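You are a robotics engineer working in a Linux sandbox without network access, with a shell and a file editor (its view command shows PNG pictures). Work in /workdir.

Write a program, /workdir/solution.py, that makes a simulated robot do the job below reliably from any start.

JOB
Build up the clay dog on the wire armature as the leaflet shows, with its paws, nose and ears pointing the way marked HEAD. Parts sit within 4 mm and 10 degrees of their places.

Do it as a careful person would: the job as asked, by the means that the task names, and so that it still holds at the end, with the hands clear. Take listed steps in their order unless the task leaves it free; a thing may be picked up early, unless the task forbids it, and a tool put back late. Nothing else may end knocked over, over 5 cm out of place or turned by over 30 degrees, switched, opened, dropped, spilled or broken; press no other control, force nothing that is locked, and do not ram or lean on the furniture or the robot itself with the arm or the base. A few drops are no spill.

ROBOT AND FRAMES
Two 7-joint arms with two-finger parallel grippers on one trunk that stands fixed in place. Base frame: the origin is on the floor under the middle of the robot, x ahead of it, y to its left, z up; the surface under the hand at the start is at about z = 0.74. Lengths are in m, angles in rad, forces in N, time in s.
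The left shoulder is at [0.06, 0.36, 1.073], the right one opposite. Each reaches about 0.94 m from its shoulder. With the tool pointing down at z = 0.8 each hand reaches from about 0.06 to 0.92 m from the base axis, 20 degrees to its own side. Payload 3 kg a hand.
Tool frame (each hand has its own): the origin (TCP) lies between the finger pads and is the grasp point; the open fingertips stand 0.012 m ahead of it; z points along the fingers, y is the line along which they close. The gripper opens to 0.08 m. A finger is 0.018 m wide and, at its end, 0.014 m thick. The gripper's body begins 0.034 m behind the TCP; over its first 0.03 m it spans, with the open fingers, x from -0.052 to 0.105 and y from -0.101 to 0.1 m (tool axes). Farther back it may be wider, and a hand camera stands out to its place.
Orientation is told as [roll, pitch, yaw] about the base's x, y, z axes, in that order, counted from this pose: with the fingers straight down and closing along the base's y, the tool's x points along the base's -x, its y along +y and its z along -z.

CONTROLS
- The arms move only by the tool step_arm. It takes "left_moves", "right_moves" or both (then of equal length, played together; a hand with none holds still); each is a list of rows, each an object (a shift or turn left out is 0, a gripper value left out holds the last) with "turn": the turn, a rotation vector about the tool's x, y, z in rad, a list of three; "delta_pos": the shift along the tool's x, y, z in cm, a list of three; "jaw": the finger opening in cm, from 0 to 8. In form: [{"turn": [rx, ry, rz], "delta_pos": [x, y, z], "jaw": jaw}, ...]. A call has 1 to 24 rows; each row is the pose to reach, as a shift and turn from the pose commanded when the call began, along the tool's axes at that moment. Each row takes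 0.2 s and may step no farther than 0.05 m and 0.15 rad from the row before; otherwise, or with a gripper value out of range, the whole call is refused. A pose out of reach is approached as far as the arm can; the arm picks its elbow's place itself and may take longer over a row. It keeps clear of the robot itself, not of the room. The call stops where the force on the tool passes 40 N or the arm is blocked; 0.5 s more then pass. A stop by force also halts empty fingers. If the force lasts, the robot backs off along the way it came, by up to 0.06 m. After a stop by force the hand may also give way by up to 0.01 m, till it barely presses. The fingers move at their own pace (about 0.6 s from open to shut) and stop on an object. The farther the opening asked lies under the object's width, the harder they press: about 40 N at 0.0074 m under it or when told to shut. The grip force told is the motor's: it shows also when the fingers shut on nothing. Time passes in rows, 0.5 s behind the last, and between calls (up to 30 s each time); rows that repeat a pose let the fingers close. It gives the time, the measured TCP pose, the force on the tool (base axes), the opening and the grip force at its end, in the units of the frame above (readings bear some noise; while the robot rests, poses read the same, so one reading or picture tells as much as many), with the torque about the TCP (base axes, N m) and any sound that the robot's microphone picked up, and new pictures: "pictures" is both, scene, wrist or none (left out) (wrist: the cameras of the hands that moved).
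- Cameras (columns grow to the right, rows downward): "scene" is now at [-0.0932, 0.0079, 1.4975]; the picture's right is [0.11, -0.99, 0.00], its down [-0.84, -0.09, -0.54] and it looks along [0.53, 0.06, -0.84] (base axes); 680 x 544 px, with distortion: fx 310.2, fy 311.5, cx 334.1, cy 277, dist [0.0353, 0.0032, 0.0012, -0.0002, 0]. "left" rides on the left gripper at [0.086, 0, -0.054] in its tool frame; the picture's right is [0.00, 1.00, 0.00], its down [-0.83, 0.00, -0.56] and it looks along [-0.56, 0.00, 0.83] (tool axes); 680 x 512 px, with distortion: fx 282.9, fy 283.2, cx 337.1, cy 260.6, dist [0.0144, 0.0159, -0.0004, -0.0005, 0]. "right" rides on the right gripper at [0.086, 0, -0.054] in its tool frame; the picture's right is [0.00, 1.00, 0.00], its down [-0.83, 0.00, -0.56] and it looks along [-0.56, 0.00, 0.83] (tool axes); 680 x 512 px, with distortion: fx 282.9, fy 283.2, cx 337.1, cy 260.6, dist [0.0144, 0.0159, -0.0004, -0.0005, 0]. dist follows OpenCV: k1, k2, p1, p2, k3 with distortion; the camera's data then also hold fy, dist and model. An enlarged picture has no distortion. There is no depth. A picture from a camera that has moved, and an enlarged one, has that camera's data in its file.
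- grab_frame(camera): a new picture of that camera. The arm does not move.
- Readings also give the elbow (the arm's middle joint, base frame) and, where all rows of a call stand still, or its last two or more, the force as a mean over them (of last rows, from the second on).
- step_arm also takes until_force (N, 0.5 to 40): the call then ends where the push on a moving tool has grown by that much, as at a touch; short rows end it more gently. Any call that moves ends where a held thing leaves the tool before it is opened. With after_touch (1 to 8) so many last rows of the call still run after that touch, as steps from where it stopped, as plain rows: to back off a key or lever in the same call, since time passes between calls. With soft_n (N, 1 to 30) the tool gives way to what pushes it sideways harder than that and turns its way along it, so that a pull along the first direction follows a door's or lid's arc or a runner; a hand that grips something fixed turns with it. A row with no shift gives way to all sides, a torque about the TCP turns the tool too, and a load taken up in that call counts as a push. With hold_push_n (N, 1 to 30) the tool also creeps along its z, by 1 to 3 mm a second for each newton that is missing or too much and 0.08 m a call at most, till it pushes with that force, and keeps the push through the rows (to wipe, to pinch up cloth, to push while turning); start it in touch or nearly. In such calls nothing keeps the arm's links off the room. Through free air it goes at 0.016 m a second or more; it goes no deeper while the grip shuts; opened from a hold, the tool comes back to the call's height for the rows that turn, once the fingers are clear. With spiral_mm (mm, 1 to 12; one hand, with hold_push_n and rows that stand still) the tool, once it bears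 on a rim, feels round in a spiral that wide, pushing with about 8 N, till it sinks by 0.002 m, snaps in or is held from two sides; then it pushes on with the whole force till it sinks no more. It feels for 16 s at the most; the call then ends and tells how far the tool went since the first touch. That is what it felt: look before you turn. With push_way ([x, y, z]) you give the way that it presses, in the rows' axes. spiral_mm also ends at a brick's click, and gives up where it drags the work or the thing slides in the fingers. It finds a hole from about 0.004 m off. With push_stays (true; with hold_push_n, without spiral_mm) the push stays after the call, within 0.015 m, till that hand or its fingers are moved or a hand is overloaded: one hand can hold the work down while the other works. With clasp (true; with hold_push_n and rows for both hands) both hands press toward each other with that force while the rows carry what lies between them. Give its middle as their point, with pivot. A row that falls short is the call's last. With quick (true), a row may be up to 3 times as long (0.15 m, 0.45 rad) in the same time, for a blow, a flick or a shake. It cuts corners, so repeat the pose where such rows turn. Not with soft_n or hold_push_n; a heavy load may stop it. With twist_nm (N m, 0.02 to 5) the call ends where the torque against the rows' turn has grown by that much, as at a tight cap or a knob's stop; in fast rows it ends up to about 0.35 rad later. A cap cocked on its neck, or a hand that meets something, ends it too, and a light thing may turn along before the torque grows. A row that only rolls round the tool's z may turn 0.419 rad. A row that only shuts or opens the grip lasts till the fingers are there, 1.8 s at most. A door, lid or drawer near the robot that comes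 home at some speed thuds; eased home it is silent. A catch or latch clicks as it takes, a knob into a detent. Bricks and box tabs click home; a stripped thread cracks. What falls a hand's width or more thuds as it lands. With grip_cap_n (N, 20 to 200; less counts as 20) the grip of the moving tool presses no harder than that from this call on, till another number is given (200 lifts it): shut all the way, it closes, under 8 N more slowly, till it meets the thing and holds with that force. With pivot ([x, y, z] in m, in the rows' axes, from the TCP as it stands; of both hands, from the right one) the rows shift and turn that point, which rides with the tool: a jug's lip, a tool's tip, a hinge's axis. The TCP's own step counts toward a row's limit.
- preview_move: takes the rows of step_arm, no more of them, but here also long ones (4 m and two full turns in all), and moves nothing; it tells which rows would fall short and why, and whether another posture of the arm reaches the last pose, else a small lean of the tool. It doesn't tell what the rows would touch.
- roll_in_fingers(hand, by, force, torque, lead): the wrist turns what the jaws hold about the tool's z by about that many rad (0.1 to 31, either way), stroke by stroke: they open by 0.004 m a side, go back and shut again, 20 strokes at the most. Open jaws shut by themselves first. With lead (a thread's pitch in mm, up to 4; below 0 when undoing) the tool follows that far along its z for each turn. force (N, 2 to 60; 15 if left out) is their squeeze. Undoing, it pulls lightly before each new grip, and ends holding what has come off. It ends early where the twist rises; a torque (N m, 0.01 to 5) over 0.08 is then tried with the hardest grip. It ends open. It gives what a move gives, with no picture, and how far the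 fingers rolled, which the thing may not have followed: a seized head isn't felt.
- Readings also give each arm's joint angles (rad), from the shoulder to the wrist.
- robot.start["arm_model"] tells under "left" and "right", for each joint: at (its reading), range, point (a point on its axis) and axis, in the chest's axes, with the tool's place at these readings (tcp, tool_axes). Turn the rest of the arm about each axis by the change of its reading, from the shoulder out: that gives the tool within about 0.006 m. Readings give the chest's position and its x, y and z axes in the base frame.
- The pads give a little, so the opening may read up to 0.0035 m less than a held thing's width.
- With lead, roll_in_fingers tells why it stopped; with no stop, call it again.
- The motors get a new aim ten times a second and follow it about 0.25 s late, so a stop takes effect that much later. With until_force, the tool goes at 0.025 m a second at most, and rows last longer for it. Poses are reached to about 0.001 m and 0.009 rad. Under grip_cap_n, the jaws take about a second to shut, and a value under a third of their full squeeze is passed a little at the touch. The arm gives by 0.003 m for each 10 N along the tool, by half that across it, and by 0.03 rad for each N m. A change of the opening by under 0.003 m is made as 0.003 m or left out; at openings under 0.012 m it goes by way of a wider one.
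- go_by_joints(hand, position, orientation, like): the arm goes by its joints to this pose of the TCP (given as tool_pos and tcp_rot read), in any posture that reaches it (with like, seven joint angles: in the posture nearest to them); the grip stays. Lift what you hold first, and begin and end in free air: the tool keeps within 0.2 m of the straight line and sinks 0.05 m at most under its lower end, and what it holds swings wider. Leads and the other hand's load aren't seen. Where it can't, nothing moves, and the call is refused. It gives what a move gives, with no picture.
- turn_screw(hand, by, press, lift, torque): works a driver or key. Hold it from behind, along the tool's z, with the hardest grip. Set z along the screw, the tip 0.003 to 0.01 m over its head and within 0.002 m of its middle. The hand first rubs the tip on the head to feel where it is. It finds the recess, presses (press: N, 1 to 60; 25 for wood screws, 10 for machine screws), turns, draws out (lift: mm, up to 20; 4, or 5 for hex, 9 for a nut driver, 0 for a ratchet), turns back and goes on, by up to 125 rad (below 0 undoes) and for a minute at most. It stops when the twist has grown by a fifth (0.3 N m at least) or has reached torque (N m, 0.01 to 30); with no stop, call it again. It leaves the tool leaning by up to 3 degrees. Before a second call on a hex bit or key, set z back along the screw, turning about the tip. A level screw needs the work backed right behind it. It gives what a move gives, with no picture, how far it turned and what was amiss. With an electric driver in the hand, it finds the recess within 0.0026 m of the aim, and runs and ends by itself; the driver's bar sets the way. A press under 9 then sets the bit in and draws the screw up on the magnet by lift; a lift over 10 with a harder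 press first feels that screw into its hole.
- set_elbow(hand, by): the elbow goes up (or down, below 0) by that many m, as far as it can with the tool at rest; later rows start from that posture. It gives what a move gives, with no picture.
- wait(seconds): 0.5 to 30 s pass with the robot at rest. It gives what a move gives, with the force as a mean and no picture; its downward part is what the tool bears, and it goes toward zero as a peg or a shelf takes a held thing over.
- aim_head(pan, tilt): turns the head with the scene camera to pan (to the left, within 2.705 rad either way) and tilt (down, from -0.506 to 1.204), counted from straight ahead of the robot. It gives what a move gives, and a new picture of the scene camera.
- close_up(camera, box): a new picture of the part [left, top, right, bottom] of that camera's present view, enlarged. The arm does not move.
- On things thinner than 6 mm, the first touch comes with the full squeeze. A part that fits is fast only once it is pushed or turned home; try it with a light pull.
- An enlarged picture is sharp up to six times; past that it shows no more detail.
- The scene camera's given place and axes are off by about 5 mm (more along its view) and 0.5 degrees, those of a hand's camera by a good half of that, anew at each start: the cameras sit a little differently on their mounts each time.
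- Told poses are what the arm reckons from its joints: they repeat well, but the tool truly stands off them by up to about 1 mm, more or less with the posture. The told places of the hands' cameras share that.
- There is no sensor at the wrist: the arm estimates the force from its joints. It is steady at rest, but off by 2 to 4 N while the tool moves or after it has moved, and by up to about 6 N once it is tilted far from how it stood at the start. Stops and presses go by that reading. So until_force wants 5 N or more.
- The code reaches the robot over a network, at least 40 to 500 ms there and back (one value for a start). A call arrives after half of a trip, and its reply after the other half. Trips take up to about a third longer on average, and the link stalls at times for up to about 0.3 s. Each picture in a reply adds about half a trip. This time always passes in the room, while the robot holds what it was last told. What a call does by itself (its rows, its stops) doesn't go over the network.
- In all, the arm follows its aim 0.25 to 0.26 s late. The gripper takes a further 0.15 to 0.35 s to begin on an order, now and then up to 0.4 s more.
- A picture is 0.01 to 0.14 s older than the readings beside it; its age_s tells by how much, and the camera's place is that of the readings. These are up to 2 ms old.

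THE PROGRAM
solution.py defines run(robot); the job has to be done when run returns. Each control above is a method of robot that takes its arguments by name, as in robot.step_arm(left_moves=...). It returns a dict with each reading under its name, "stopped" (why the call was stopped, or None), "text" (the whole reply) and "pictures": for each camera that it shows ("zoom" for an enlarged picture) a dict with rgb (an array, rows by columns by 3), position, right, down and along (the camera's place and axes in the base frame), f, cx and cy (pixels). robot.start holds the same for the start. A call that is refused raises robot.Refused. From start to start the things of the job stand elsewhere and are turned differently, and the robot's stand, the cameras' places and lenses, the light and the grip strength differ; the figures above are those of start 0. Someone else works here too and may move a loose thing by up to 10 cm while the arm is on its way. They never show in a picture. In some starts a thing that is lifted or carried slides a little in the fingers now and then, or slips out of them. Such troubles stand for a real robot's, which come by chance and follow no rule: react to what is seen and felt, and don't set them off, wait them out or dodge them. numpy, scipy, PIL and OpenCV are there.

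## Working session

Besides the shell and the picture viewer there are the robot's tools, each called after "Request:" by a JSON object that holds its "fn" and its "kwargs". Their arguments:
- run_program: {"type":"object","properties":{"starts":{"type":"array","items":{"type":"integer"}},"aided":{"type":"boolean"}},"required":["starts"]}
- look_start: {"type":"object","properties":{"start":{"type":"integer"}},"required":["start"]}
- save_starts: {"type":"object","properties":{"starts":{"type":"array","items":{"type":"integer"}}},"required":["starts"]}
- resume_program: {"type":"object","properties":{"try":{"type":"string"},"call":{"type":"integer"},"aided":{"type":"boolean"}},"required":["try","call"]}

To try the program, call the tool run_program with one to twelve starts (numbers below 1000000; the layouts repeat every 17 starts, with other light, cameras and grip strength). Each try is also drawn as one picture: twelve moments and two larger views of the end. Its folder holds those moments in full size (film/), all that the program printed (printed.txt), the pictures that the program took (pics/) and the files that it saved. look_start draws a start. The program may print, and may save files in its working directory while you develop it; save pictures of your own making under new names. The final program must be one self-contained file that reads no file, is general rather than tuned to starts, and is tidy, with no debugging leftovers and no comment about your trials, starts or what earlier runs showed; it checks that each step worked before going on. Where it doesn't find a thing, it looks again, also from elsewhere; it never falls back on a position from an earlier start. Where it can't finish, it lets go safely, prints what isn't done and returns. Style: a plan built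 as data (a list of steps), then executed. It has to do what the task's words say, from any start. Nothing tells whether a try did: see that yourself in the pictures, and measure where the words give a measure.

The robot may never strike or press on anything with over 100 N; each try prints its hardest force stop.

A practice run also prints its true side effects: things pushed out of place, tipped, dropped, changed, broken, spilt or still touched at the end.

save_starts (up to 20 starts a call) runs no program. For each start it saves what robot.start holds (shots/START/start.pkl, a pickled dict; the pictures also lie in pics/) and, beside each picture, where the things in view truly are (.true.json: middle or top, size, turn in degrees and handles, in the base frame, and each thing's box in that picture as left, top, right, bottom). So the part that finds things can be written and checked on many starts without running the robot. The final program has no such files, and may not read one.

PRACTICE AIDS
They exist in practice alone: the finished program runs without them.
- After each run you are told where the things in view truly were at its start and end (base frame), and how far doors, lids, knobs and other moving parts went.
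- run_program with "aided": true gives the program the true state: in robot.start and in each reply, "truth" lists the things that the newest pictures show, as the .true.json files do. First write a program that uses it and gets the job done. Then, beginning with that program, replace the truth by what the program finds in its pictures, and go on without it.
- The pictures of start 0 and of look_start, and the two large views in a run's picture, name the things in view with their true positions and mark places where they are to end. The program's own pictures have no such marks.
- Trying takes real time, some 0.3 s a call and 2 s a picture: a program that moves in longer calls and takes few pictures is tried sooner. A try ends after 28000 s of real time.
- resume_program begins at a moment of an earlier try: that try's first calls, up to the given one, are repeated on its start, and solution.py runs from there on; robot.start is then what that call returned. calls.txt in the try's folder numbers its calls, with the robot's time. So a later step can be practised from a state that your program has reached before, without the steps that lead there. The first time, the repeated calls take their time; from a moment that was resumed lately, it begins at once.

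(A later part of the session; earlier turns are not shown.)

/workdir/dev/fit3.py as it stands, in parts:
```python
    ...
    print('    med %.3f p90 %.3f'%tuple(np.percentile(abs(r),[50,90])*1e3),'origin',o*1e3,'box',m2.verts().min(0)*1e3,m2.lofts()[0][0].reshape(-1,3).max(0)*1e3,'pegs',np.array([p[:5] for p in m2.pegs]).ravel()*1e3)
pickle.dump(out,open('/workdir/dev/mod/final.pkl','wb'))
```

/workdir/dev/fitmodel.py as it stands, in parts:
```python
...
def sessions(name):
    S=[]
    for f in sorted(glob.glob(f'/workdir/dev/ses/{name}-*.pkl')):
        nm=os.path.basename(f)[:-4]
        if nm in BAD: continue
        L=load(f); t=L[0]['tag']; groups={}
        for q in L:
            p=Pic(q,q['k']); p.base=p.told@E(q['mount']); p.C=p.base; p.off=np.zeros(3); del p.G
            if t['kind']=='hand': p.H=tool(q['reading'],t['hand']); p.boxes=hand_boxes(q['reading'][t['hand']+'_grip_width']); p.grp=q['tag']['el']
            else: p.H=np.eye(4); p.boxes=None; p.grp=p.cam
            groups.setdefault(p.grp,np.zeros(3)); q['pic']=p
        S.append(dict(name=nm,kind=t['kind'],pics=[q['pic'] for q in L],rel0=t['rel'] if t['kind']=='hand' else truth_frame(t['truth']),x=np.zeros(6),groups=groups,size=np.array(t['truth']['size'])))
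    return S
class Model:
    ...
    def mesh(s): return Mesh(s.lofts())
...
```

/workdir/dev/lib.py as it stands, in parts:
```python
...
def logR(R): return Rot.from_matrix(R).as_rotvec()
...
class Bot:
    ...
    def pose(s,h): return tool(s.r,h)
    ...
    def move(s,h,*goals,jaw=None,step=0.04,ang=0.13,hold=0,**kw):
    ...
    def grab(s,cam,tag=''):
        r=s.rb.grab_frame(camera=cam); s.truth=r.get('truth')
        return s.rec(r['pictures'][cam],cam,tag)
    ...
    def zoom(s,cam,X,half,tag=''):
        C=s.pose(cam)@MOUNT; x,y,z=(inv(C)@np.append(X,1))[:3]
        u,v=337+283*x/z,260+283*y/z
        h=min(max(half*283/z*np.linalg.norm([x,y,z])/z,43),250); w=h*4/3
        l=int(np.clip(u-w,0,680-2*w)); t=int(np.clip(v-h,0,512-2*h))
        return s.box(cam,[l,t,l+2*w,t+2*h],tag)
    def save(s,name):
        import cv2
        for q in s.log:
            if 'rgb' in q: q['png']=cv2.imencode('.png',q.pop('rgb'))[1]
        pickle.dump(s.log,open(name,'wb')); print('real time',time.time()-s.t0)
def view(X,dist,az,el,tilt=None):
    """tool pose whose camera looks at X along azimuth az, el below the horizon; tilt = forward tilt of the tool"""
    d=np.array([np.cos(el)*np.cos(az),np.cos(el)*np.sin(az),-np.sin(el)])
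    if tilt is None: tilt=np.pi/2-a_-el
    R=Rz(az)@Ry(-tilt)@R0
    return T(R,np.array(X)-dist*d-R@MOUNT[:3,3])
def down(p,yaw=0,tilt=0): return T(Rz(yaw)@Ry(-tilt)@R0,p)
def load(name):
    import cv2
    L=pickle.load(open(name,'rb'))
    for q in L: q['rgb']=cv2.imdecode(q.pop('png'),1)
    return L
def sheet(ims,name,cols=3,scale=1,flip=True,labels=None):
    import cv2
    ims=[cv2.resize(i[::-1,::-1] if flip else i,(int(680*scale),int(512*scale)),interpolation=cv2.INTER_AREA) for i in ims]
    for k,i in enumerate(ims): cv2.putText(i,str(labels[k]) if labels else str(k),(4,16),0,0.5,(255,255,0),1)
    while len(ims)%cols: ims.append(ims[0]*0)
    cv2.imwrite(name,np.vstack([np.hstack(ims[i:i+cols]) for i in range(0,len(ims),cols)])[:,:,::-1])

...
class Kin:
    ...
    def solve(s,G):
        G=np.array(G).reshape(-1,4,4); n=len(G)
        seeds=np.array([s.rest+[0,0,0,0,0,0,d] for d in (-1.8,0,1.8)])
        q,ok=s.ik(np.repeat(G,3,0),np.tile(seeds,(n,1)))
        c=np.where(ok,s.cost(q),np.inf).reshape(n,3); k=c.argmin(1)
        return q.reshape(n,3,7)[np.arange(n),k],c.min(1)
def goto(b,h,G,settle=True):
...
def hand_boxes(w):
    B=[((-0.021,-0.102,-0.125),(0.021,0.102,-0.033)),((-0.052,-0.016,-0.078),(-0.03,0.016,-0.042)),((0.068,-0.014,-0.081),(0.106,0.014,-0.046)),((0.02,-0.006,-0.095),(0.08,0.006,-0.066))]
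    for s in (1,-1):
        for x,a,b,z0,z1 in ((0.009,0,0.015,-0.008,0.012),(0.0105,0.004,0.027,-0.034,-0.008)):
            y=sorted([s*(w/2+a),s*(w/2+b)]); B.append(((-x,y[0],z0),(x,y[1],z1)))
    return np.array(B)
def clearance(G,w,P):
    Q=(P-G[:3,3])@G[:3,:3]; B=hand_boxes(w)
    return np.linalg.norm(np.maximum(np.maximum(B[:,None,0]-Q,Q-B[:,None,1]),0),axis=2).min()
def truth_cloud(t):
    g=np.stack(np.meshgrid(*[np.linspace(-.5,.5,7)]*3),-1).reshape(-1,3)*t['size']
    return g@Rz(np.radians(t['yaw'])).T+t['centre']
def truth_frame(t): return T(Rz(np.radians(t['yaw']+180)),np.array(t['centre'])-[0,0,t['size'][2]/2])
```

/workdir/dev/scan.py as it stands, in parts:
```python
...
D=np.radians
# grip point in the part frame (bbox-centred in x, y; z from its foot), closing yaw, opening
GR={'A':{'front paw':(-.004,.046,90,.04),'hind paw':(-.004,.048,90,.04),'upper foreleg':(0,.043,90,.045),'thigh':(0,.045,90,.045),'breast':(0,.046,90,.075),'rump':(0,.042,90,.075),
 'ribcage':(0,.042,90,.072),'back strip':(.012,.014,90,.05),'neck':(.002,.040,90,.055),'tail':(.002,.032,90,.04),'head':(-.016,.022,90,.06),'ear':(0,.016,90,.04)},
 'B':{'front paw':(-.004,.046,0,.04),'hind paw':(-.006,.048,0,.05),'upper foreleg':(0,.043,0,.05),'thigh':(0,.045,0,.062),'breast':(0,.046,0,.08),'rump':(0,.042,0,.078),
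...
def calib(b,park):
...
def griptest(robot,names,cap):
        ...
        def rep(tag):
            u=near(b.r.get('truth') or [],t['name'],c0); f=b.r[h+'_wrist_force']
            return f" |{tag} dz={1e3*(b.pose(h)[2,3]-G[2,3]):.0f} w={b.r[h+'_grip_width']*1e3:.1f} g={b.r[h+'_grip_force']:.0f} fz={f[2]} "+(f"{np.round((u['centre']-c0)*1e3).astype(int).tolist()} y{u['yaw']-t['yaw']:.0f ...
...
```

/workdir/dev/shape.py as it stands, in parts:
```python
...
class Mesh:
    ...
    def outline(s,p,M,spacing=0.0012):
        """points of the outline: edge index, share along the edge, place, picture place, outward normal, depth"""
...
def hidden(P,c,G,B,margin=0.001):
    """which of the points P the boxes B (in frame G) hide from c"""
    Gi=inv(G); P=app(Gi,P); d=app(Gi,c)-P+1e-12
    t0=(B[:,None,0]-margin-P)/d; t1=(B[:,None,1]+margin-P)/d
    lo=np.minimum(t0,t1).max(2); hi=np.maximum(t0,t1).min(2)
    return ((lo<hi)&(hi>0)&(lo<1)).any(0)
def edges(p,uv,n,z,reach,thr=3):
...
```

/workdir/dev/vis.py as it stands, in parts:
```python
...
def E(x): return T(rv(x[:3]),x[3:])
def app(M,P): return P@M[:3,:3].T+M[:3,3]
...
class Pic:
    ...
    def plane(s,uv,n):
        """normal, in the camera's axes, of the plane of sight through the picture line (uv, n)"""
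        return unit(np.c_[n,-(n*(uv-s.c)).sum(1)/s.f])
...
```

```bash
cd /workdir; cat > dev/phys.py <<'E'
from scan import *
from shape import *
from fitmodel import Model
FIN=pickle.load(open('/workdir/dev/mod/final.pkl','rb'))
MOD={k.replace('_',' '):Model(**v['m']) for k,v in FIN.items()}; MESH={k:m.mesh() for k,m in MOD.items()}
ORG={k.replace('_',' '):v['origin'] for k,v in FIN.items()}
def true_pose(t): n=t['name'][5:]; return truth_frame(t)@T(None,ORG[n])
def fit_pose(mesh,pics,rel,sig=(.2,.2,.2,.005,.005,.005),sched=(.006,.006,.004,.003,.002,.001,.001),shared=0.001,single=0.0002):
    n=9+3*len(pics); x=np.zeros(n); base=[p.C for p in pics]; pr=np.r_[sig,[shared]*3,[single]*(3*len(pics))]**-2.
    for reach in sched:
        R=rel@E(x[:6]); H=np.diag(pr); g=pr*x; rs=[]; tot=0
        for k,p in enumerate(pics):
            p.C=T(None,x[6:9]+x[9+3*k:12+3*k])@base[k]; M=p.H@R
            e,f,P,uv,nn,z=mesh.outline(p,M); vis=np.ones(len(P),bool) if p.boxes is None else ~hidden(P,p.C[:3,3],p.H,p.boxes,0.0015)
            d,ok=edges(p,uv,nn,z,reach); ok&=vis; tot+=vis.sum()
            N=p.plane(uv+d[:,None]*nn,nn)[ok]@p.C[:3,:3].T; P=P[ok]; r=((P-p.C[:3,3])*N).sum(1); Nl=N@M[:3,:3]
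            J=np.zeros((len(r),n)); J[:,:3]=np.cross(app(inv(M),P),Nl); J[:,3:6]=Nl; J[:,6:9]=-N; J[:,9+3*k:12+3*k]=-N
            w=1/(1+(r/(reach/3))**2)/0.0005**2; H+=(J.T*w)@J; g+=J.T@(w*r); rs.append(r)
        x-=np.linalg.solve(H,g)
    r=np.concatenate(rs)
    return rel@E(x[:6]),dict(med=np.median(abs(r)) if len(r) else 9,cover=(abs(r)<.0005).sum()/max(tot,1),x=x)
def six(M): return np.r_[np.degrees(logR(M[:3,:3])),M[:3,3]*1e3].round(1).tolist()
def shot(b,cam,X,half,tag='',holder=None):
    q=b.zoom(cam,X,half,tag); p=Pic(q,b.k[cam]); p.C=p.told@E(b.mounts[cam]); p.H=np.eye(4); p.boxes=None
    if holder: p.H=b.pose(holder); p.boxes=hand_boxes(b.r[holder+'_grip_width'])
    return p
def inhand(b,h,nm,rel):
    o='left' if h=='right' else 'right'; sg=1 if h=='left' else -1; S=np.array([0.43,0,1.16]); V=MESH[nm].V; cen=app(rel,(V.min(0)+V.max(0))/2)
    q=b.kin[h].solve(down(S,0))[0][0]; P=[]
    for q7 in (-2.9,-0.8,1.3):
        q[6]=q7; b.go(h,b.kin[h].fk(q)[0][0],like=q.tolist())
        if not P: goto(b,o,view(S-[0,0,cen[2]],0.235,D(90*sg),D(-4)))
        b.upd(b.rb.wait(seconds=0.5)); P.append(shot(b,o,app(b.pose(h),cen),np.ptp(V,axis=0).max()*.65,'hand '+nm,h))
    r2,o2=fit_pose(MESH[nm],P,rel); print('  inhand',six(inv(rel)@r2),'med %.2f cover %.2f'%(o2['med']*1e3,o2['cover']))
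    return r2
GRIP={'front paw':(0,.045,.04),'hind paw':(-.002,.047,.04),'upper foreleg':(0,.042,.045),'thigh':(.002,.044,.045),'breast':(0,.042,.075),'rump':(0,.036,.075),'ribcage':(-.004,.042,.072),
'back strip':(0,.0135,.05),'neck':(.005,.036,.055),'tail':(-.002,.030,.04),'head':(0,.018,.06),'ear':(0,.018,.04)}
SEAT=[('front paw',55,14.5,0,139),('front paw',55,-14.5,0,139),('hind paw',-68,14.5,0,139),('hind paw',-68,-14.5,0,139),('upper foreleg',55,14.5,51.8,139),('upper foreleg',55,-14.5,51.8,139),
('thigh',-68,14.5,53.8,139),('thigh',-68,-14.5,53.8,139),('rump',-68,0,103.5,139),('breast',55,0,99.7,139),('ribcage',2,0,94,124),('back strip',-13.8,0,151.5,159.3),('tail',-79.6,0,151,164.5),('neck',63,0,151.3,171),('head',74,0,195.2,211),('ear',70.7,10.5,224.5,233)]
def run_test(robot,steps):
    b=Bot(robot); b.kin={k:Kin(robot.start,k) for k in ('left','right')}
    park={'left':down([0.3,0.6,1.12],0),'right':down([0.3,-0.6,1.12],0)}
    for h in park: goto(b,h,park[h])
    calib(b,park); A=b.M if b.M[1,0]>0 else b.M@T(Rz(np.pi))
    for i in steps:
        nm,x,y,z,tip=SEAT[i]; seat=A@T(None,np.array([x,y,z])/1e3); gx,gz,op=GRIP[nm]; tip=(tip-z)/1e3
        for attempt in range(3):
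            b.grab('scene'); tr=b.truth; best=(999,)
            for t in tr:
                if t['name']!='clay '+nm or t['tilt']>1 or (abs(app(inv(A),np.array(t['centre'])))[:2]<[.125,.055]).all(): continue
                others=np.vstack([truth_cloud(u) for u in tr if u is not t]); F=true_pose(t)
                for h in b.kin:
                    for fl in (0,np.pi):
                        g=down([gx,0,gz],fl); G=F@g; c=b.kin[h].solve([G,T(None,[0,0,.2])@G,seat@g,T(None,[0,0,.15])@seat@g])[1].max()
                        cl=clearance(G,op,others); s=c+(100 if cl<0.003 else 0)-min(cl,.02)*100
                        if s<best[0]: best=(s,t,h,G,inv(g))
            if best[0]>90: print(nm,'no pick',best[0]); break
            s,t,h,G,rel=best; o='left' if h=='right' else 'right'
            goto(b,h,T(None,[0,0,.22])@G); b.move(h,T(None,[0,0,.05])@G,jaw=op); b.move(h,G,step=0.015,hold=1,until_force=10)
            b.jaw(h,0,grip_cap_n=25); b.upd(robot.wait(seconds=0.7))
            r=b.move(h,T(None,[0,0,.02])@G,T(None,[0,0,.25])@G,step=0.025)
            if r[h+'_grip_width']<0.003 or r['stopped']:
                print(nm,'lost'); b.jaw(h,0.08); b.move(h,T(None,[0,0,.25])@G); goto(b,h,park[h]); continue
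            print(i,nm,h,'w',r[h+'_grip_width']); rel=inhand(b,h,nm,rel)
            at=lambda dz:T(None,[0,0,dz])@seat@inv(rel)
            sg=1 if h=='left' else -1; X=app(seat,np.array([0,0,(tip+.03)/2+.01]))
            if goto(b,o,view(X,0.27,D(70*sg),D(12))) is None: goto(b,o,view(X,0.27,D(95*sg),D(12)))
            goto(b,h,at(max(tip+.04,1.08-at(0)[2,3]))); b.move(h,at(tip+.004),hold=2); f0=np.array(b.r[h+'_wrist_force']); b.zoom(o,X,.085,'hover')
            end=max(-.002,tip-(gz+.030)) if 'paw' in nm or nm in('upper foreleg','thigh') else -.002; line=''
            for dz in np.linspace(tip-.004,end,4):
                r=b.move(h,at(dz),step=0.005,until_force=12,hold=2); line+=' %.1f:%s'%((b.pose(h)[2,3]-at(0)[2,3])*1e3,np.round(r[h+'_wrist_force']-f0).astype(int).tolist())
                if r['stopped']: break
            print('  in',line,'grip',r[h+'_grip_width']); b.zoom(o,X,.085,'in')
            r=b.jaw(h,r[h+'_grip_width']+.008); txt=r['text']; r=b.upd(robot.wait(seconds=1)); txt+=r['text']
            print('  sound',[l for l in txt.split('\n') if 'sound' in l or 'heard' in l]); b.zoom(o,X,.085,'open')
            b.move(h,T(None,[0,0,.15])@b.pose(h)); goto(b,h,park[h]); b.zoom(o,X,.085,'gone'); goto(b,o,park[o]); b.grab('scene')
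            u=min([u for u in b.truth if u['name']==t['name']],key=lambda u:np.linalg.norm(true_pose(u)[:3,3]-seat[:3,3])); print('  end',six(inv(seat)@true_pose(u))[2:],u['tilt'])
            break
    b.save('exp.pkl')
E
cat > solution.py <<'E'
import sys; sys.path.insert(0,'/workdir/dev')
from phys import *
def run(robot):
    run_test(robot,[0,1,2,3,4,6])
E
python3 -c "import solution"
```

```text
(no output)
```

Request:
{"fn": "run_program", "kwargs": {"starts": [40], "aided": true}}

```text
start 40: the program ran to its end; ended at 420 s after 242 calls; force stops 0; side effects: none; picture: runs/011_start40/film.png
truly, at the start (base frame, m): clay front paw middle [0.228, -0.145, 0.766], turned -37.0 degrees; clay front paw middle [0.315, 0.356, 0.766], turned -8.0 degrees; clay hind paw middle [0.477, -0.347, 0.779], turned 63.0 degrees; clay hind paw middle [0.412, -0.385, 0.779], turned -33.0 degrees; clay upper foreleg middle [0.557, 0.138, 0.776], turned -94.0 degrees; clay upper foreleg middle [0.233, 0.063, 0.764], turned 54.0 degrees; clay thigh middle [0.36, -0.434, 0.765], turned 75.0 degrees; clay thigh middle [0.423, -0.466, 0.765], turned -94.0 degrees; clay breast middle [0.458, 0.149, 0.788], turned -92.0 degrees; clay rump middle [0.601, -0.086, 0.771], turned 38.0 degrees; clay ribcage middle [0.622, -0.288, 0.773], turned 147.0 degrees; clay back strip middle [0.553, -0.401, 0.76], turned 8.0 degrees; clay neck middle [0.42, 0.285, 0.782], turned -73.0 degrees; clay tail middle [0.307, -0.365, 0.782], turned 77.0 degrees; clay head middle [0.328, -0.041, 0.759], turned 79.0 degrees; clay ear middle [0.493, 0.266, 0.767], turned -9.0 degrees
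truly, at the end (base frame, m): clay front paw middle [0.464, 0.009, 0.794], turned -83.0 degrees; clay front paw middle [0.438, 0.009, 0.794], turned -103.0 degrees; clay hind paw middle [0.477, -0.347, 0.779], turned 63.0 degrees; clay hind paw middle [0.436, -0.118, 0.795], turned -101.0 degrees; clay upper foreleg middle [0.436, 0.004, 0.844], turned -97.0 degrees; clay upper foreleg middle [0.233, 0.063, 0.764], turned 54.0 degrees; clay thigh middle [0.36, -0.434, 0.765], turned 75.0 degrees; clay thigh middle [0.436, -0.114, 0.847], turned -93.0 degrees; clay breast middle [0.458, 0.149, 0.788], turned -92.0 degrees; clay rump middle [0.601, -0.086, 0.771], turned 38.0 degrees; clay ribcage middle [0.622, -0.288, 0.773], turned 147.0 degrees; clay back strip middle [0.553, -0.401, 0.76], turned 8.0 degrees; clay neck middle [0.42, 0.285, 0.782], turned -73.0 degrees; clay tail middle [0.307, -0.365, 0.782], turned 77.0 degrees; clay head middle [0.328, -0.041, 0.759], turned 79.0 degrees; clay ear middle [0.493, 0.266, 0.767], turned -9.0 degrees
armature [449.99 -50.38 769.51] 89.75595490475862 {'left': array([ 4.08, -0.83, -0.56,  0.58, -0.11, -4.07]), 'right': array([-1.89,  1.83,  6.01,  5.9 ,  3.09,  5.61])} 0.09819491176627122 0.4125739599217513
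0 front paw right w 0.0165
  inhand [1.1, 0.0, 0.5, -0.1, 0.4, -0.4] med 0.09 cover 0.97
STOP row 4 (right hand): the force on the tool changed by as much as 
  in  134.6:[0, 0, 0] 111.9:[0, 1, 0] 87.4:[0, 1, 0] 79.4:[-1, 1, 0] grip 0.0162
  sound []
  end [-12.8, 0.2, -0.3, -1.1] 0
1 front paw left w 0.0162
  inhand [0.5, -0.3, 1.7, -0.2, 0.2, -0.1] med 0.08 cover 0.99
STOP row 5 (left hand): the force on the tool changed by as much as w
  in  135.1:[2, -1, 0] 111.2:[0, 0, -2] 88.1:[1, 0, -1] 79.9:[0, 0, -3] grip 0.0162
  sound []
  end [7.2, 0.3, 0.3, -1.1] 0
2 hind paw right w 0.0159
  inhand [0.8, -0.6, -3.7, 0.5, 0.4, -0.3] med 0.08 cover 0.98
STOP row 4 (right hand): the force on the tool changed by as much as 
  in  135.1:[2, 0, 0] 110.7:[-1, 0, 0] 86.6:[0, 0, 0] 76.6:[-2, -1, -1] grip 0.0159
  sound []
  end [-11.8, -1.1, 0.8, -1.0] 0
hind paw no pick 999
4 upper foreleg left w 0.0224
  inhand [1.1, -0.2, 0.6, -0.2, 0.8, 0.2] med 0.06 cover 1.00
STOP row 2 (left hand): the force on the tool changed by as much as w
  in  83.2:[1, 1, 2] 60.3:[1, 0, 0] 37.8:[0, 0, 0] 36.8:[0, 1, -1] grip 0.0224
  sound []
  end [-6.8, 0.8, -0.8, -1.1] 0
6 thigh right w 0.024
  inhand [0.3, 0.2, 0.4, -0.4, -0.2, -0.2] med 0.08 cover 0.99
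STOP row 2 (right hand): the force on the tool changed by as much as 
  in  81.7:[0, 0, 0] 57.5:[0, 1, 1] 35.0:[0, 0, 1] 32.9:[-1, 0, 0] grip 0.024
  sound []
  end [-2.8, 0.0, -0.9, -0.8] 0
real time 423.3959410190582
```

```bash
cd /workdir; grep -n "until_force" runs/011_start40/calls.txt | sed -n 1,8p | cut -c1-300; python3 -c "
import sys; sys.path.insert(0,'dev')
from vis import *
L=[q for q in load('runs/011_start40/exp.pkl') if q['tag'] in ('hover','in','open','gone')]
sheet([q['rgb'] for q in L],'v/a.png',4,0.68,labels=[q['tag'] for q in L])
"
```

```text
(no output)
```

View /workdir/v/a.png

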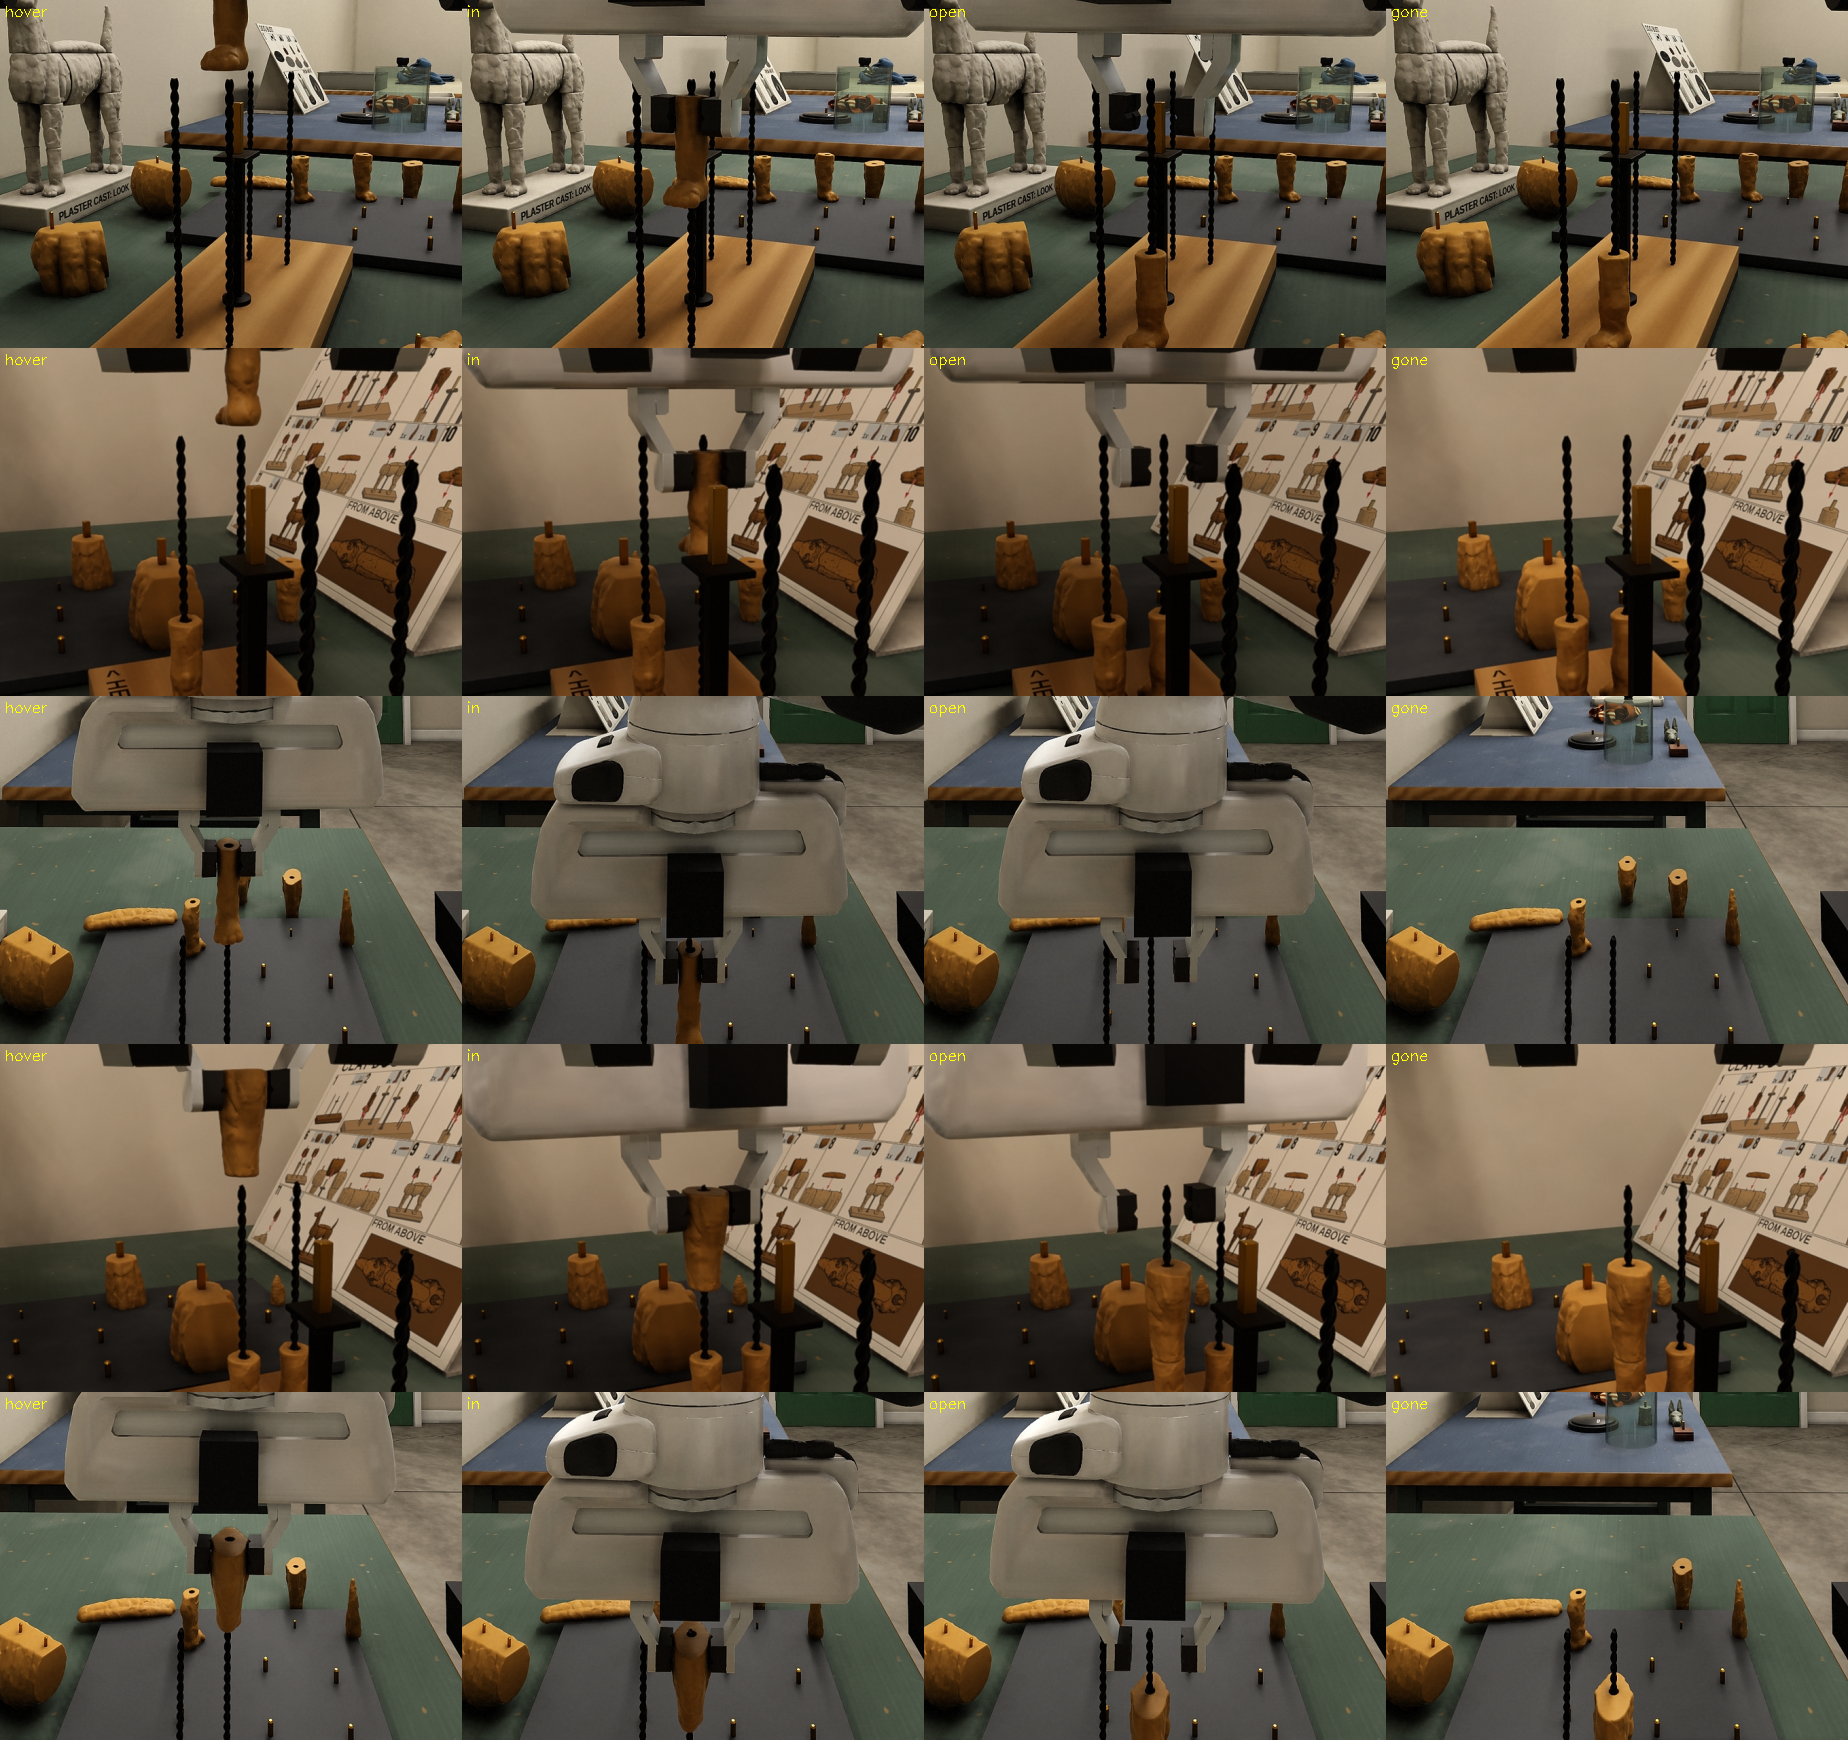

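```bash
cd /workdir
python3 - <<'E'
import pickle,glob,numpy as np
for f in sorted(glob.glob('shots/*/start.pkl'),key=lambda s:int(s.split('/')[1]))[:30]:
    s=pickle.load(open(f,'rb')); import json
    t=json.load(open(glob.glob(f.replace('start.pkl','pics/*scene.true.json'))[0])); t=t if isinstance(t,list) else t.get('things',t)
    print(f.split('/')[1],s['chest position'],s['left_tool_pos'],s['right_tool_pos'],sorted({round(u['centre'][2]-u['size'][2]/2,3) for u in t if u.get('tilt',0)<1}))
E
python3 - <<'E'
s=open('/workdir/dev/phys.py').read()
s=s.replace("for fl in (0,np.pi):","for fl in ((np.pi/2,-np.pi/2) if i<8 else (0,np.pi)):")
s=s.replace("'front paw':(0,.045,.04),'hind paw':(-.002,.047,.04),'upper foreleg':(0,.042,.045),'thigh':(.002,.044,.045)","'front paw':(0,.050,.04),'hind paw':(-.002,.052,.04),'upper foreleg':(-.001,.048,.05),'thigh':(.003,.049,.06)")
s=s.replace("b.grab('scene'); tr=b.truth; best=(999,)","b.grab('scene'); tr=b.truth; tr=tr+[u for u in robot.start['truth'] if u['name']=='clay '+nm and sum(v['name']==u['name'] for v in tr)<sum(v['name']==u['name'] for v in robot.start['truth']) and all(np.linalg.norm(np.array(v['centre'])-u['centre'])>.01 for v in tr) and u['centre'] not in used]; best=(999,)")
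s=s.replace("s,t,h,G,rel=best;","s,t,h,G,rel=best; used.append(t['centre']);").replace("    for i in steps:","    used=[]\n    for i in steps:")
s=s.replace("tip-(gz+.030)","tip-(gz+.031)").replace("A=b.M if b.M[1,0]>0 else b.M@T(Rz(np.pi))","A=b.M if b.M[1,0]>0 else b.M@T(Rz(np.pi)); A[2,3]=.7684")
s=s.replace("print('  sound',[l for l in txt.split('\\n') if 'sound' in l or 'heard' in l]); ","")
s=s.replace("print('  inhand',six(inv(rel)@r2),'med %.2f cover %.2f'%(o2['med']*1e3,o2['cover']))","print('  inhand',six(inv(rel)@r2),'%.2f'%o2['cover'])")
s=s.replace("u=min([u for u in b.truth if u['name']==t['name']],","u=min([u for u in b.truth if u['name']==t['name']]+[t],")
open('/workdir/dev/phys.py','w').write(s)
E
sed -i 's/\[0,1,2,3,4,6\]/range(16)/' solution.py
```

```text
0 [-0.0001, -0.0, 1.0731] [0.5171, 0.2954, 1.0069] [0.6338, -0.2027, 1.0894] [0.74, 0.752, 0.753]
1 [-0.0001, 0.0001, 1.0729] [0.5986, 0.2538, 1.0496] [0.4994, -0.195, 1.0062] [0.74, 0.741, 0.752]
2 [-0.0001, -0.0, 1.073] [0.5346, 0.4497, 1.0425] [0.5673, -0.12, 1.0737] [0.74, 0.741, 0.752]
3 [0.0, 0.0001, 1.073] [0.5313, 0.198, 1.0072] [0.5364, -0.3648, 1.0881] [0.74, 0.741, 0.752]
4 [-0.0, -0.0001, 1.0729] [0.5783, 0.2758, 1.001] [0.5748, -0.2974, 1.0029] [0.74, 0.752, 0.753]
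5 [-0.0, -0.0001, 1.0731] [0.5357, 0.3476, 1.0946] [0.4068, -0.0553, 1.0897] [0.74, 0.752, 0.753]
6 [0.0001, -0.0001, 1.0732] [0.5748, 0.1673, 0.9967] [0.4599, -0.2502, 1.0718] [0.74, 0.752, 0.753]
7 [0.0002, -0.0001, 1.073] [0.5792, 0.2962, 1.0906] [0.6427, -0.2632, 1.0103] [0.74, 0.752, 0.753]
8 [0.0001, 0.0, 1.0729] [0.5525, 0.1954, 0.9999] [0.5007, -0.2701, 0.9885] [0.74, 0.752]
9 [-0.0, -0.0001, 1.0731] [0.4682, 0.2779, 1.0915] [0.5441, -0.142, 1.0678] [0.74, 0.741, 0.752]
10 [0.0001, 0.0001, 1.0731] [0.6125, 0.2994, 1.0556] [0.6433, -0.2526, 1.0674] [0.74, 0.741, 0.752]
11 [-0.0001, -0.0, 1.0729] [0.6447, 0.2566, 0.9894] [0.5981, -0.2356, 1.0119] [0.74, 0.752, 0.753]
12 [-0.0001, 0.0001, 1.0728] [0.4802, 0.2242, 1.0449] [0.5478, -0.2301, 1.0839] [0.74, 0.752, 0.753]
13 [0.0001, -0.0001, 1.073] [0.4113, 0.3101, 1.0392] [0.565, -0.1206, 0.9994] [0.74, 0.741, 0.752]
14 [-0.0001, 0.0001, 1.0731] [0.5188, 0.2527, 1.0648] [0.6512, -0.1706, 1.0071] [0.74]
15 [0.0, -0.0, 1.0732] [0.4985, 0.1232, 1.022] [0.5146, -0.2874, 1.0704] [0.74, 0.741, 0.752]
16 [0.0001, 0.0, 1.0729] [0.578, 0.2405, 1.0193] [0.5626, -0.2347, 1.0026] [0.74, 0.752, 0.753]
23 [0.0001, -0.0002, 1.0729] [0.5878, 0.1138, 0.9962] [0.5067, -0.3635, 1.0817] [0.74, 0.752, 0.753]
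27 [0.0001, -0.0, 1.073] [0.5364, 0.2528, 0.9919] [0.4907, -0.203, 1.025] [0.74, 0.741, 0.752]
40 [-0.0001, 0.0, 1.0729] [0.6074, 0.126, 1.0201] [0.505, -0.3169, 0.9875] [0.74, 0.752, 0.753]
44 [0.0001, -0.0, 1.073] [0.6291, 0.1991, 1.0423] [0.4642, -0.2366, 1.0235] [0.74, 0.741, 0.752]
```

Request:
{"fn": "run_program", "kwargs": {"starts": [40,10], "aided": true}}

```text
start 40: the program ran to its end; ended at 1095 s after 615 calls; force stops 0; side effects: none; picture: runs/012_start40/film.png
truly, at the start (base frame, m): clay front paw middle [0.228, -0.145, 0.766], turned -37.0 degrees; clay front paw middle [0.315, 0.356, 0.766], turned -8.0 degrees; clay hind paw middle [0.477, -0.347, 0.779], turned 63.0 degrees; clay hind paw middle [0.412, -0.385, 0.779], turned -33.0 degrees; clay upper foreleg middle [0.557, 0.138, 0.776], turned -94.0 degrees; clay upper foreleg middle [0.233, 0.063, 0.764], turned 54.0 degrees; clay thigh middle [0.36, -0.434, 0.765], turned 75.0 degrees; clay thigh middle [0.423, -0.466, 0.765], turned -94.0 degrees; clay breast middle [0.458, 0.149, 0.788], turned -92.0 degrees; clay rump middle [0.601, -0.086, 0.771], turned 38.0 degrees; clay ribcage middle [0.622, -0.288, 0.773], turned 147.0 degrees; clay back strip middle [0.553, -0.401, 0.76], turned 8.0 degrees; clay neck middle [0.42, 0.285, 0.782], turned -73.0 degrees; clay tail middle [0.307, -0.365, 0.782], turned 77.0 degrees; clay head middle [0.328, -0.041, 0.759], turned 79.0 degrees; clay ear middle [0.493, 0.266, 0.767], turned -9.0 degrees
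truly, at the end (base frame, m): clay front paw middle [0.436, 0.009, 0.794], turned -84.0 degrees; clay hind paw middle [0.434, -0.118, 0.795], turned -89.0 degrees; clay hind paw middle [0.464, -0.118, 0.795], turned -88.0 degrees; clay upper foreleg middle [0.435, 0.003, 0.844], turned -91.0 degrees; clay upper foreleg middle [0.464, 0.004, 0.844], turned -90.0 degrees; clay thigh middle [0.465, -0.115, 0.847], turned -90.0 degrees; clay thigh middle [0.436, -0.114, 0.847], turned -91.0 degrees; clay breast middle [0.45, 0.009, 0.904], turned -90.0 degrees; clay rump middle [0.451, -0.118, 0.903], turned -90.0 degrees; clay ribcage middle [0.45, -0.056, 0.895], turned -91.0 degrees; clay back strip middle [0.45, -0.065, 0.928], turned -90.0 degrees; clay neck middle [0.45, 0.017, 0.95], turned -91.0 degrees; clay tail middle [0.307, -0.365, 0.782], turned 77.0 degrees; clay head middle [0.328, -0.041, 0.759], turned 79.0 degrees; clay ear middle [0.304, 0.024, 0.746], turned -140.0 degrees; clay ear middle [0.558, 0.225, 0.767], turned -146.0 degrees
, 0.8, 0.7, 0.6, 0.1] 0.99
  in  134.4:[0, -1, 0] 109.8:[0, -3, 0] 83.5:[0, -2, -1] 57.9:[1, -1, -1] grip 0.017
  end [-0.8, 0.2, -0.2, 0.1] 0
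2 hind paw right w 0.0243
  inhand [-0.7, 2.2, -2.5, 0.6, -1.8, 1.2] 0.99
  in  135.1:[-1, 0, -1] 108.4:[-1, 0, 0] 82.7:[-1, -1, 0] 56.5:[-1, 1, 0] grip 0.0243
  end [2.2, -0.2, 1.7, 0.1] 0
3 hind paw right w 0.0243
  inhand [-0.3, 2.1, -2.7, 0.7, -1.5, 0.4] 0.99
  in  135.0:[1, 0, 0] 108.9:[1, 0, 1] 82.6:[1, 1, 1] 55.1:[1, 0, 2] grip 0.0243
  end [2.2, -0.1, 0.7, 0.1] 0
4 upper foreleg left w 0.0297
  inhand [0.2, 0.3, 0.8, 0.1, -0.1, -0.4] 0.99
  in  82.8:[-1, 0, 1] 58.2:[-3, -2, 0] 33.8:[-2, 1, 1] 7.4:[-2, -1, 0] grip 0.0297
  end [0.2, -0.2, 0.3, 0.0] 0
5 upper foreleg right w 0.0297
  inhand [0.4, 0.6, 0.1, -0.2, 0.4, -0.2] 1.00
  in  82.9:[-1, 1, 0] 58.4:[0, -1, 1] 34.0:[0, 1, 1] 7.5:[0, 1, -1] grip 0.0297
  end [0.2, 0.9, 0.3, 0.0] 0
6 thigh right w 0.04
  inhand [0.6, 0.1, 0.9, -0.6, 0.2, -0.5] 1.00
  in  81.5:[0, 1, 2] 55.9:[0, 0, 0] 30.8:[0, 0, 0] 5.2:[0, 0, 1] grip 0.0397
  end [-0.8, -0.0, -1.0, 0.3] 0
7 thigh right w 0.04
  inhand [-0.0, -0.0, -0.3, -0.5, 0.4, 0.1] 0.99
  in  81.3:[0, 2, 0] 55.6:[0, 0, 0] 30.1:[1, 0, 0] 5.6:[0, 1, -1] grip 0.0397
  end [0.2, -0.9, -1.1, 0.3] 0
8 rump left w 0.0491
  inhand [-0.2, -0.4, 0.1, 0.3, -0.0, -0.2] 0.94
  in  32.0:[-1, -1, 2] 20.1:[-1, 0, 0] 9.3:[-2, 0, 1] 1.1:[-1, 0, 8] grip 0.0491
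  end [0.2, 0.0, -1.6, 0.7] 0
9 breast right w 0.05
  inhand [-0.0, -0.0, -0.5, -0.2, -0.1, -0.4] 0.94
  in  35.3:[1, 0, 1] 22.7:[1, 0, 1] 10.5:[0, 1, 2] 0.6:[0, 0, 7] grip 0.05
  end [0.2, 0.5, -1.0, 0.8] 0
10 ribcage right w 0.0473
  inhand [0.5, -0.0, 0.6, 1.7, 0.2, -0.5] 0.99
STOP row 3 (right hand): the force on the tool changed by as much as 
  in  25.7:[-1, -2, 2] 17.6:[-3, -2, 0] 7.2:[-2, 0, -1] 0.2:[-1, -1, 0] grip 0.0473
  end [-0.8, -0.7, 0.1, 0.3] 0
back strip lost
11 back strip right w 0.0262
  inhand [-0.6, 0.6, 0.2, -0.6, -0.3, -0.3] 0.90
  in  3.8:[1, 0, 0] 1.8:[1, 0, -1] -0.0:[0, 1, 1] -0.0:[0, 1, 5] grip 0.0262
  end [0.2, -0.9, -0.5, 1.0] 0
tail no pick 999
13 neck right w 0.0319
  inhand [0.5, -0.3, -0.1, 0.9, 0.0, 0.3] 0.99
  in  15.9:[1, 0, 1] 9.1:[2, 0, 0] 4.4:[0, 0, 0] 0.2:[-1, 1, 4] grip 0.0319
  end [-0.8, -0.5, -0.0, 1.0] 0
head no pick 999
15 ear right w 0.0135
  inhand [-0.7, 1.2, -0.0, -0.3, -0.3, -0.3] 1.00
  in  4.7:[0, -1, 0] 2.6:[0, -1, -1] -0.1:[0, -1, 0] -2.2:[1, -1, 0] grip 0.0135
  end [-49.8, 2.5, 135.4, -261.5] 100
real time 1089.852395772934

start 10: the program ran to its end; ended at 1023 s after 651 calls; force stops 0; side effects: none; picture: runs/012_start10/film.png
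truly, at the start (base frame, m): clay front paw middle [0.341, 0.157, 0.766], turned -173.0 degrees; clay front paw middle [0.355, 0.307, 0.766], turned 35.0 degrees; clay hind paw middle [0.363, -0.192, 0.767], turned -84.0 degrees; clay hind paw middle [0.481, -0.324, 0.779], turned -107.0 degrees; clay upper foreleg middle [0.342, -0.063, 0.764], turned 165.0 degrees; clay upper foreleg middle [0.648, 0.366, 0.776], turned -174.0 degrees; clay thigh middle [0.411, -0.126, 0.765], turned 17.0 degrees; clay thigh middle [0.596, -0.406, 0.765], turned 59.0 degrees; clay breast middle [0.438, 0.061, 0.776], turned 120.0 degrees; clay rump middle [0.554, -0.281, 0.783], turned -2.0 degrees; clay ribcage middle [0.645, -0.201, 0.785], turned 136.0 degrees; clay back strip middle [0.719, -0.317, 0.748], turned 125.0 degrees; clay neck middle [0.51, 0.323, 0.782], turned 93.0 degrees; clay tail middle [0.648, -0.129, 0.77], turned 124.0 degrees; clay head middle [0.344, 0.09, 0.759], turned 50.0 degrees; clay ear middle [0.688, 0.201, 0.755], turned -171.0 degrees
truly, at the end (base frame, m): clay front paw middle [0.534, 0.059, 0.794], turned -82.0 degrees; clay hind paw middle [0.534, -0.068, 0.795], turned -92.0 degrees; clay hind paw middle [0.564, -0.068, 0.795], turned -101.0 degrees; clay upper foreleg middle [0.565, 0.054, 0.844], turned -89.0 degrees; clay upper foreleg middle [0.536, 0.053, 0.844], turned -89.0 degrees; clay thigh middle [0.376, -0.09, 0.751], turned 95.0 degrees; clay thigh middle [0.536, -0.065, 0.847], turned -90.0 degrees; clay breast middle [0.55, 0.059, 0.904], turned -90.0 degrees; clay rump middle [0.551, -0.068, 0.903], turned -90.0 degrees; clay ribcage middle [0.549, -0.006, 0.895], turned -90.0 degrees; clay back strip middle [0.549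, -0.014, 0.928], turned -90.0 degrees; clay neck middle [0.55, 0.067, 0.95], turned -90.0 degrees; clay tail middle [0.552, -0.083, 0.949], turned -91.0 degrees; clay head middle [0.55, 0.09, 0.983], turned -90.0 degrees; clay ear middle [0.688, 0.201, 0.755], turned -171.0 degrees; clay ear middle [0.502, 0.377, 0.767], turned 20.0 degrees
 1, 1] 108.8:[1, 0, 1] 82.3:[1, 0, 0] 55.8:[2, 0, 2] grip 0.024
  end [-11.0, -0.5, 1.3, 0.1] 0
4 upper foreleg left w 0.0297
  inhand [1.2, -1.0, 1.5, 0.8, 0.2, 0.6] 0.99
  in  82.8:[0, 0, 0] 58.7:[1, -4, 2] 32.8:[2, -5, 1] 9.2:[0, -5, 3] grip 0.0297
  end [1.0, 0.4, -0.6, 0.0] 0
5 upper foreleg left w 0.0297
  inhand [0.2, -0.1, 0.9, 0.2, -0.5, 0.9] 0.97
  in  84.1:[-1, -1, 0] 58.5:[0, -4, 1] 33.0:[1, -4, 1] 8.8:[0, -3, 1] grip 0.0297
  end [2.0, 0.4, -0.6, 0.0] 0
6 thigh right w 0.0396
  inhand [-0.4, 0.1, 0.4, -0.6, 0.6, -1.3] 0.99
  in  80.8:[0, 0, 0] 55.7:[-1, 0, 1] 30.8:[-1, 1, 0] 4.9:[0, 0, 1] grip 0.0396
  end [0.0, -1.5, -0.6, 0.3] 0
STOP row 5 (left hand): the held thing left the tool; the commanded p
thigh lost
thigh no pick 999
8 rump right w 0.0492
  inhand [-0.5, -0.1, -0.2, -0.4, -0.1, -0.7] 0.94
  in  31.6:[-1, 0, 0] 20.4:[-2, 1, 0] 8.9:[-1, 0, 0] 0.2:[-1, 1, 6] grip 0.0492
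  end [-1.0, -0.5, -1.2, 0.7] 1
9 breast right w 0.0498
  inhand [0.1, 0.0, -0.7, -1.2, 0.0, -2.0] 0.92
  in  35.2:[2, -1, -1] 22.7:[1, 0, 0] 10.4:[1, -1, 0] -0.2:[2, -1, 4] grip 0.0498
  end [1.0, 0.0, -1.0, 0.8] 0
10 ribcage right w 0.0474
  inhand [0.7, -0.2, 0.9, 0.4, 0.2, -1.2] 0.99
  in  26.0:[-1, 1, 0] 17.0:[0, 2, 0] 6.7:[0, 2, 0] -0.4:[1, 2, 1] grip 0.0474
  end [0.0, -1.2, 1.5, 0.3] 0
11 back strip right w 0.0261
  inhand [-0.1, 0.2, 0.3, 0.4, -0.3, -1.0] 0.85
  in  3.8:[-1, 0, 0] 1.8:[-1, 0, 0] 0.3:[-1, 0, 1] -0.2:[-2, 0, 4] grip 0.0261
  end [0.0, -1.4, -0.2, 1.0] 0
12 tail left w 0.0129
  inhand [-0.8, -0.2, -1.4, -0.5, -0.5, -4.3] 1.00
  in  9.4:[0, 0, 2] 5.7:[0, 0, 2] 1.9:[0, -1, 2] 1.9:[-1, -1, 9] grip 0.0123
  end [-1.0, -0.0, -2.0, 0.1] 1
13 neck left w 0.0318
  inhand [0.3, -0.4, -2.5, 1.2, 0.5, 0.1] 0.98
  in  15.9:[0, 0, 0] 10.2:[0, 1, 1] 3.8:[0, 0, 0] 1.2:[1, 2, 7] grip 0.0318
  end [0.0, -0.0, -0.1, 1.0] 0
14 head right w 0.0354
  inhand [0.2, -0.2, 0.1, -0.4, 0.1, -1.4] 0.94
  in  12.1:[0, 2, 1] 7.5:[1, 2, 1] 2.3:[0, 2, 1] -0.2:[1, 1, 5] grip 0.0354
  end [0.0, -0.1, -1.0, 1.3] 0
STOP row 2 (left hand): the arm was blocked (forearm on something out
STOP row 2 (left hand): the arm was blocked (forearm on something out
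ear lost
STOP row 2 (left hand): the arm was blocked (forearm on something out
STOP row 2 (left hand): the arm was blocked (forearm on something out
ear lost
STOP row 2 (left hand): the arm was blocked (forearm on something out
STOP row 2 (left hand): the arm was blocked (forearm on something out
ear lost
real time 1195.0762555599213
```

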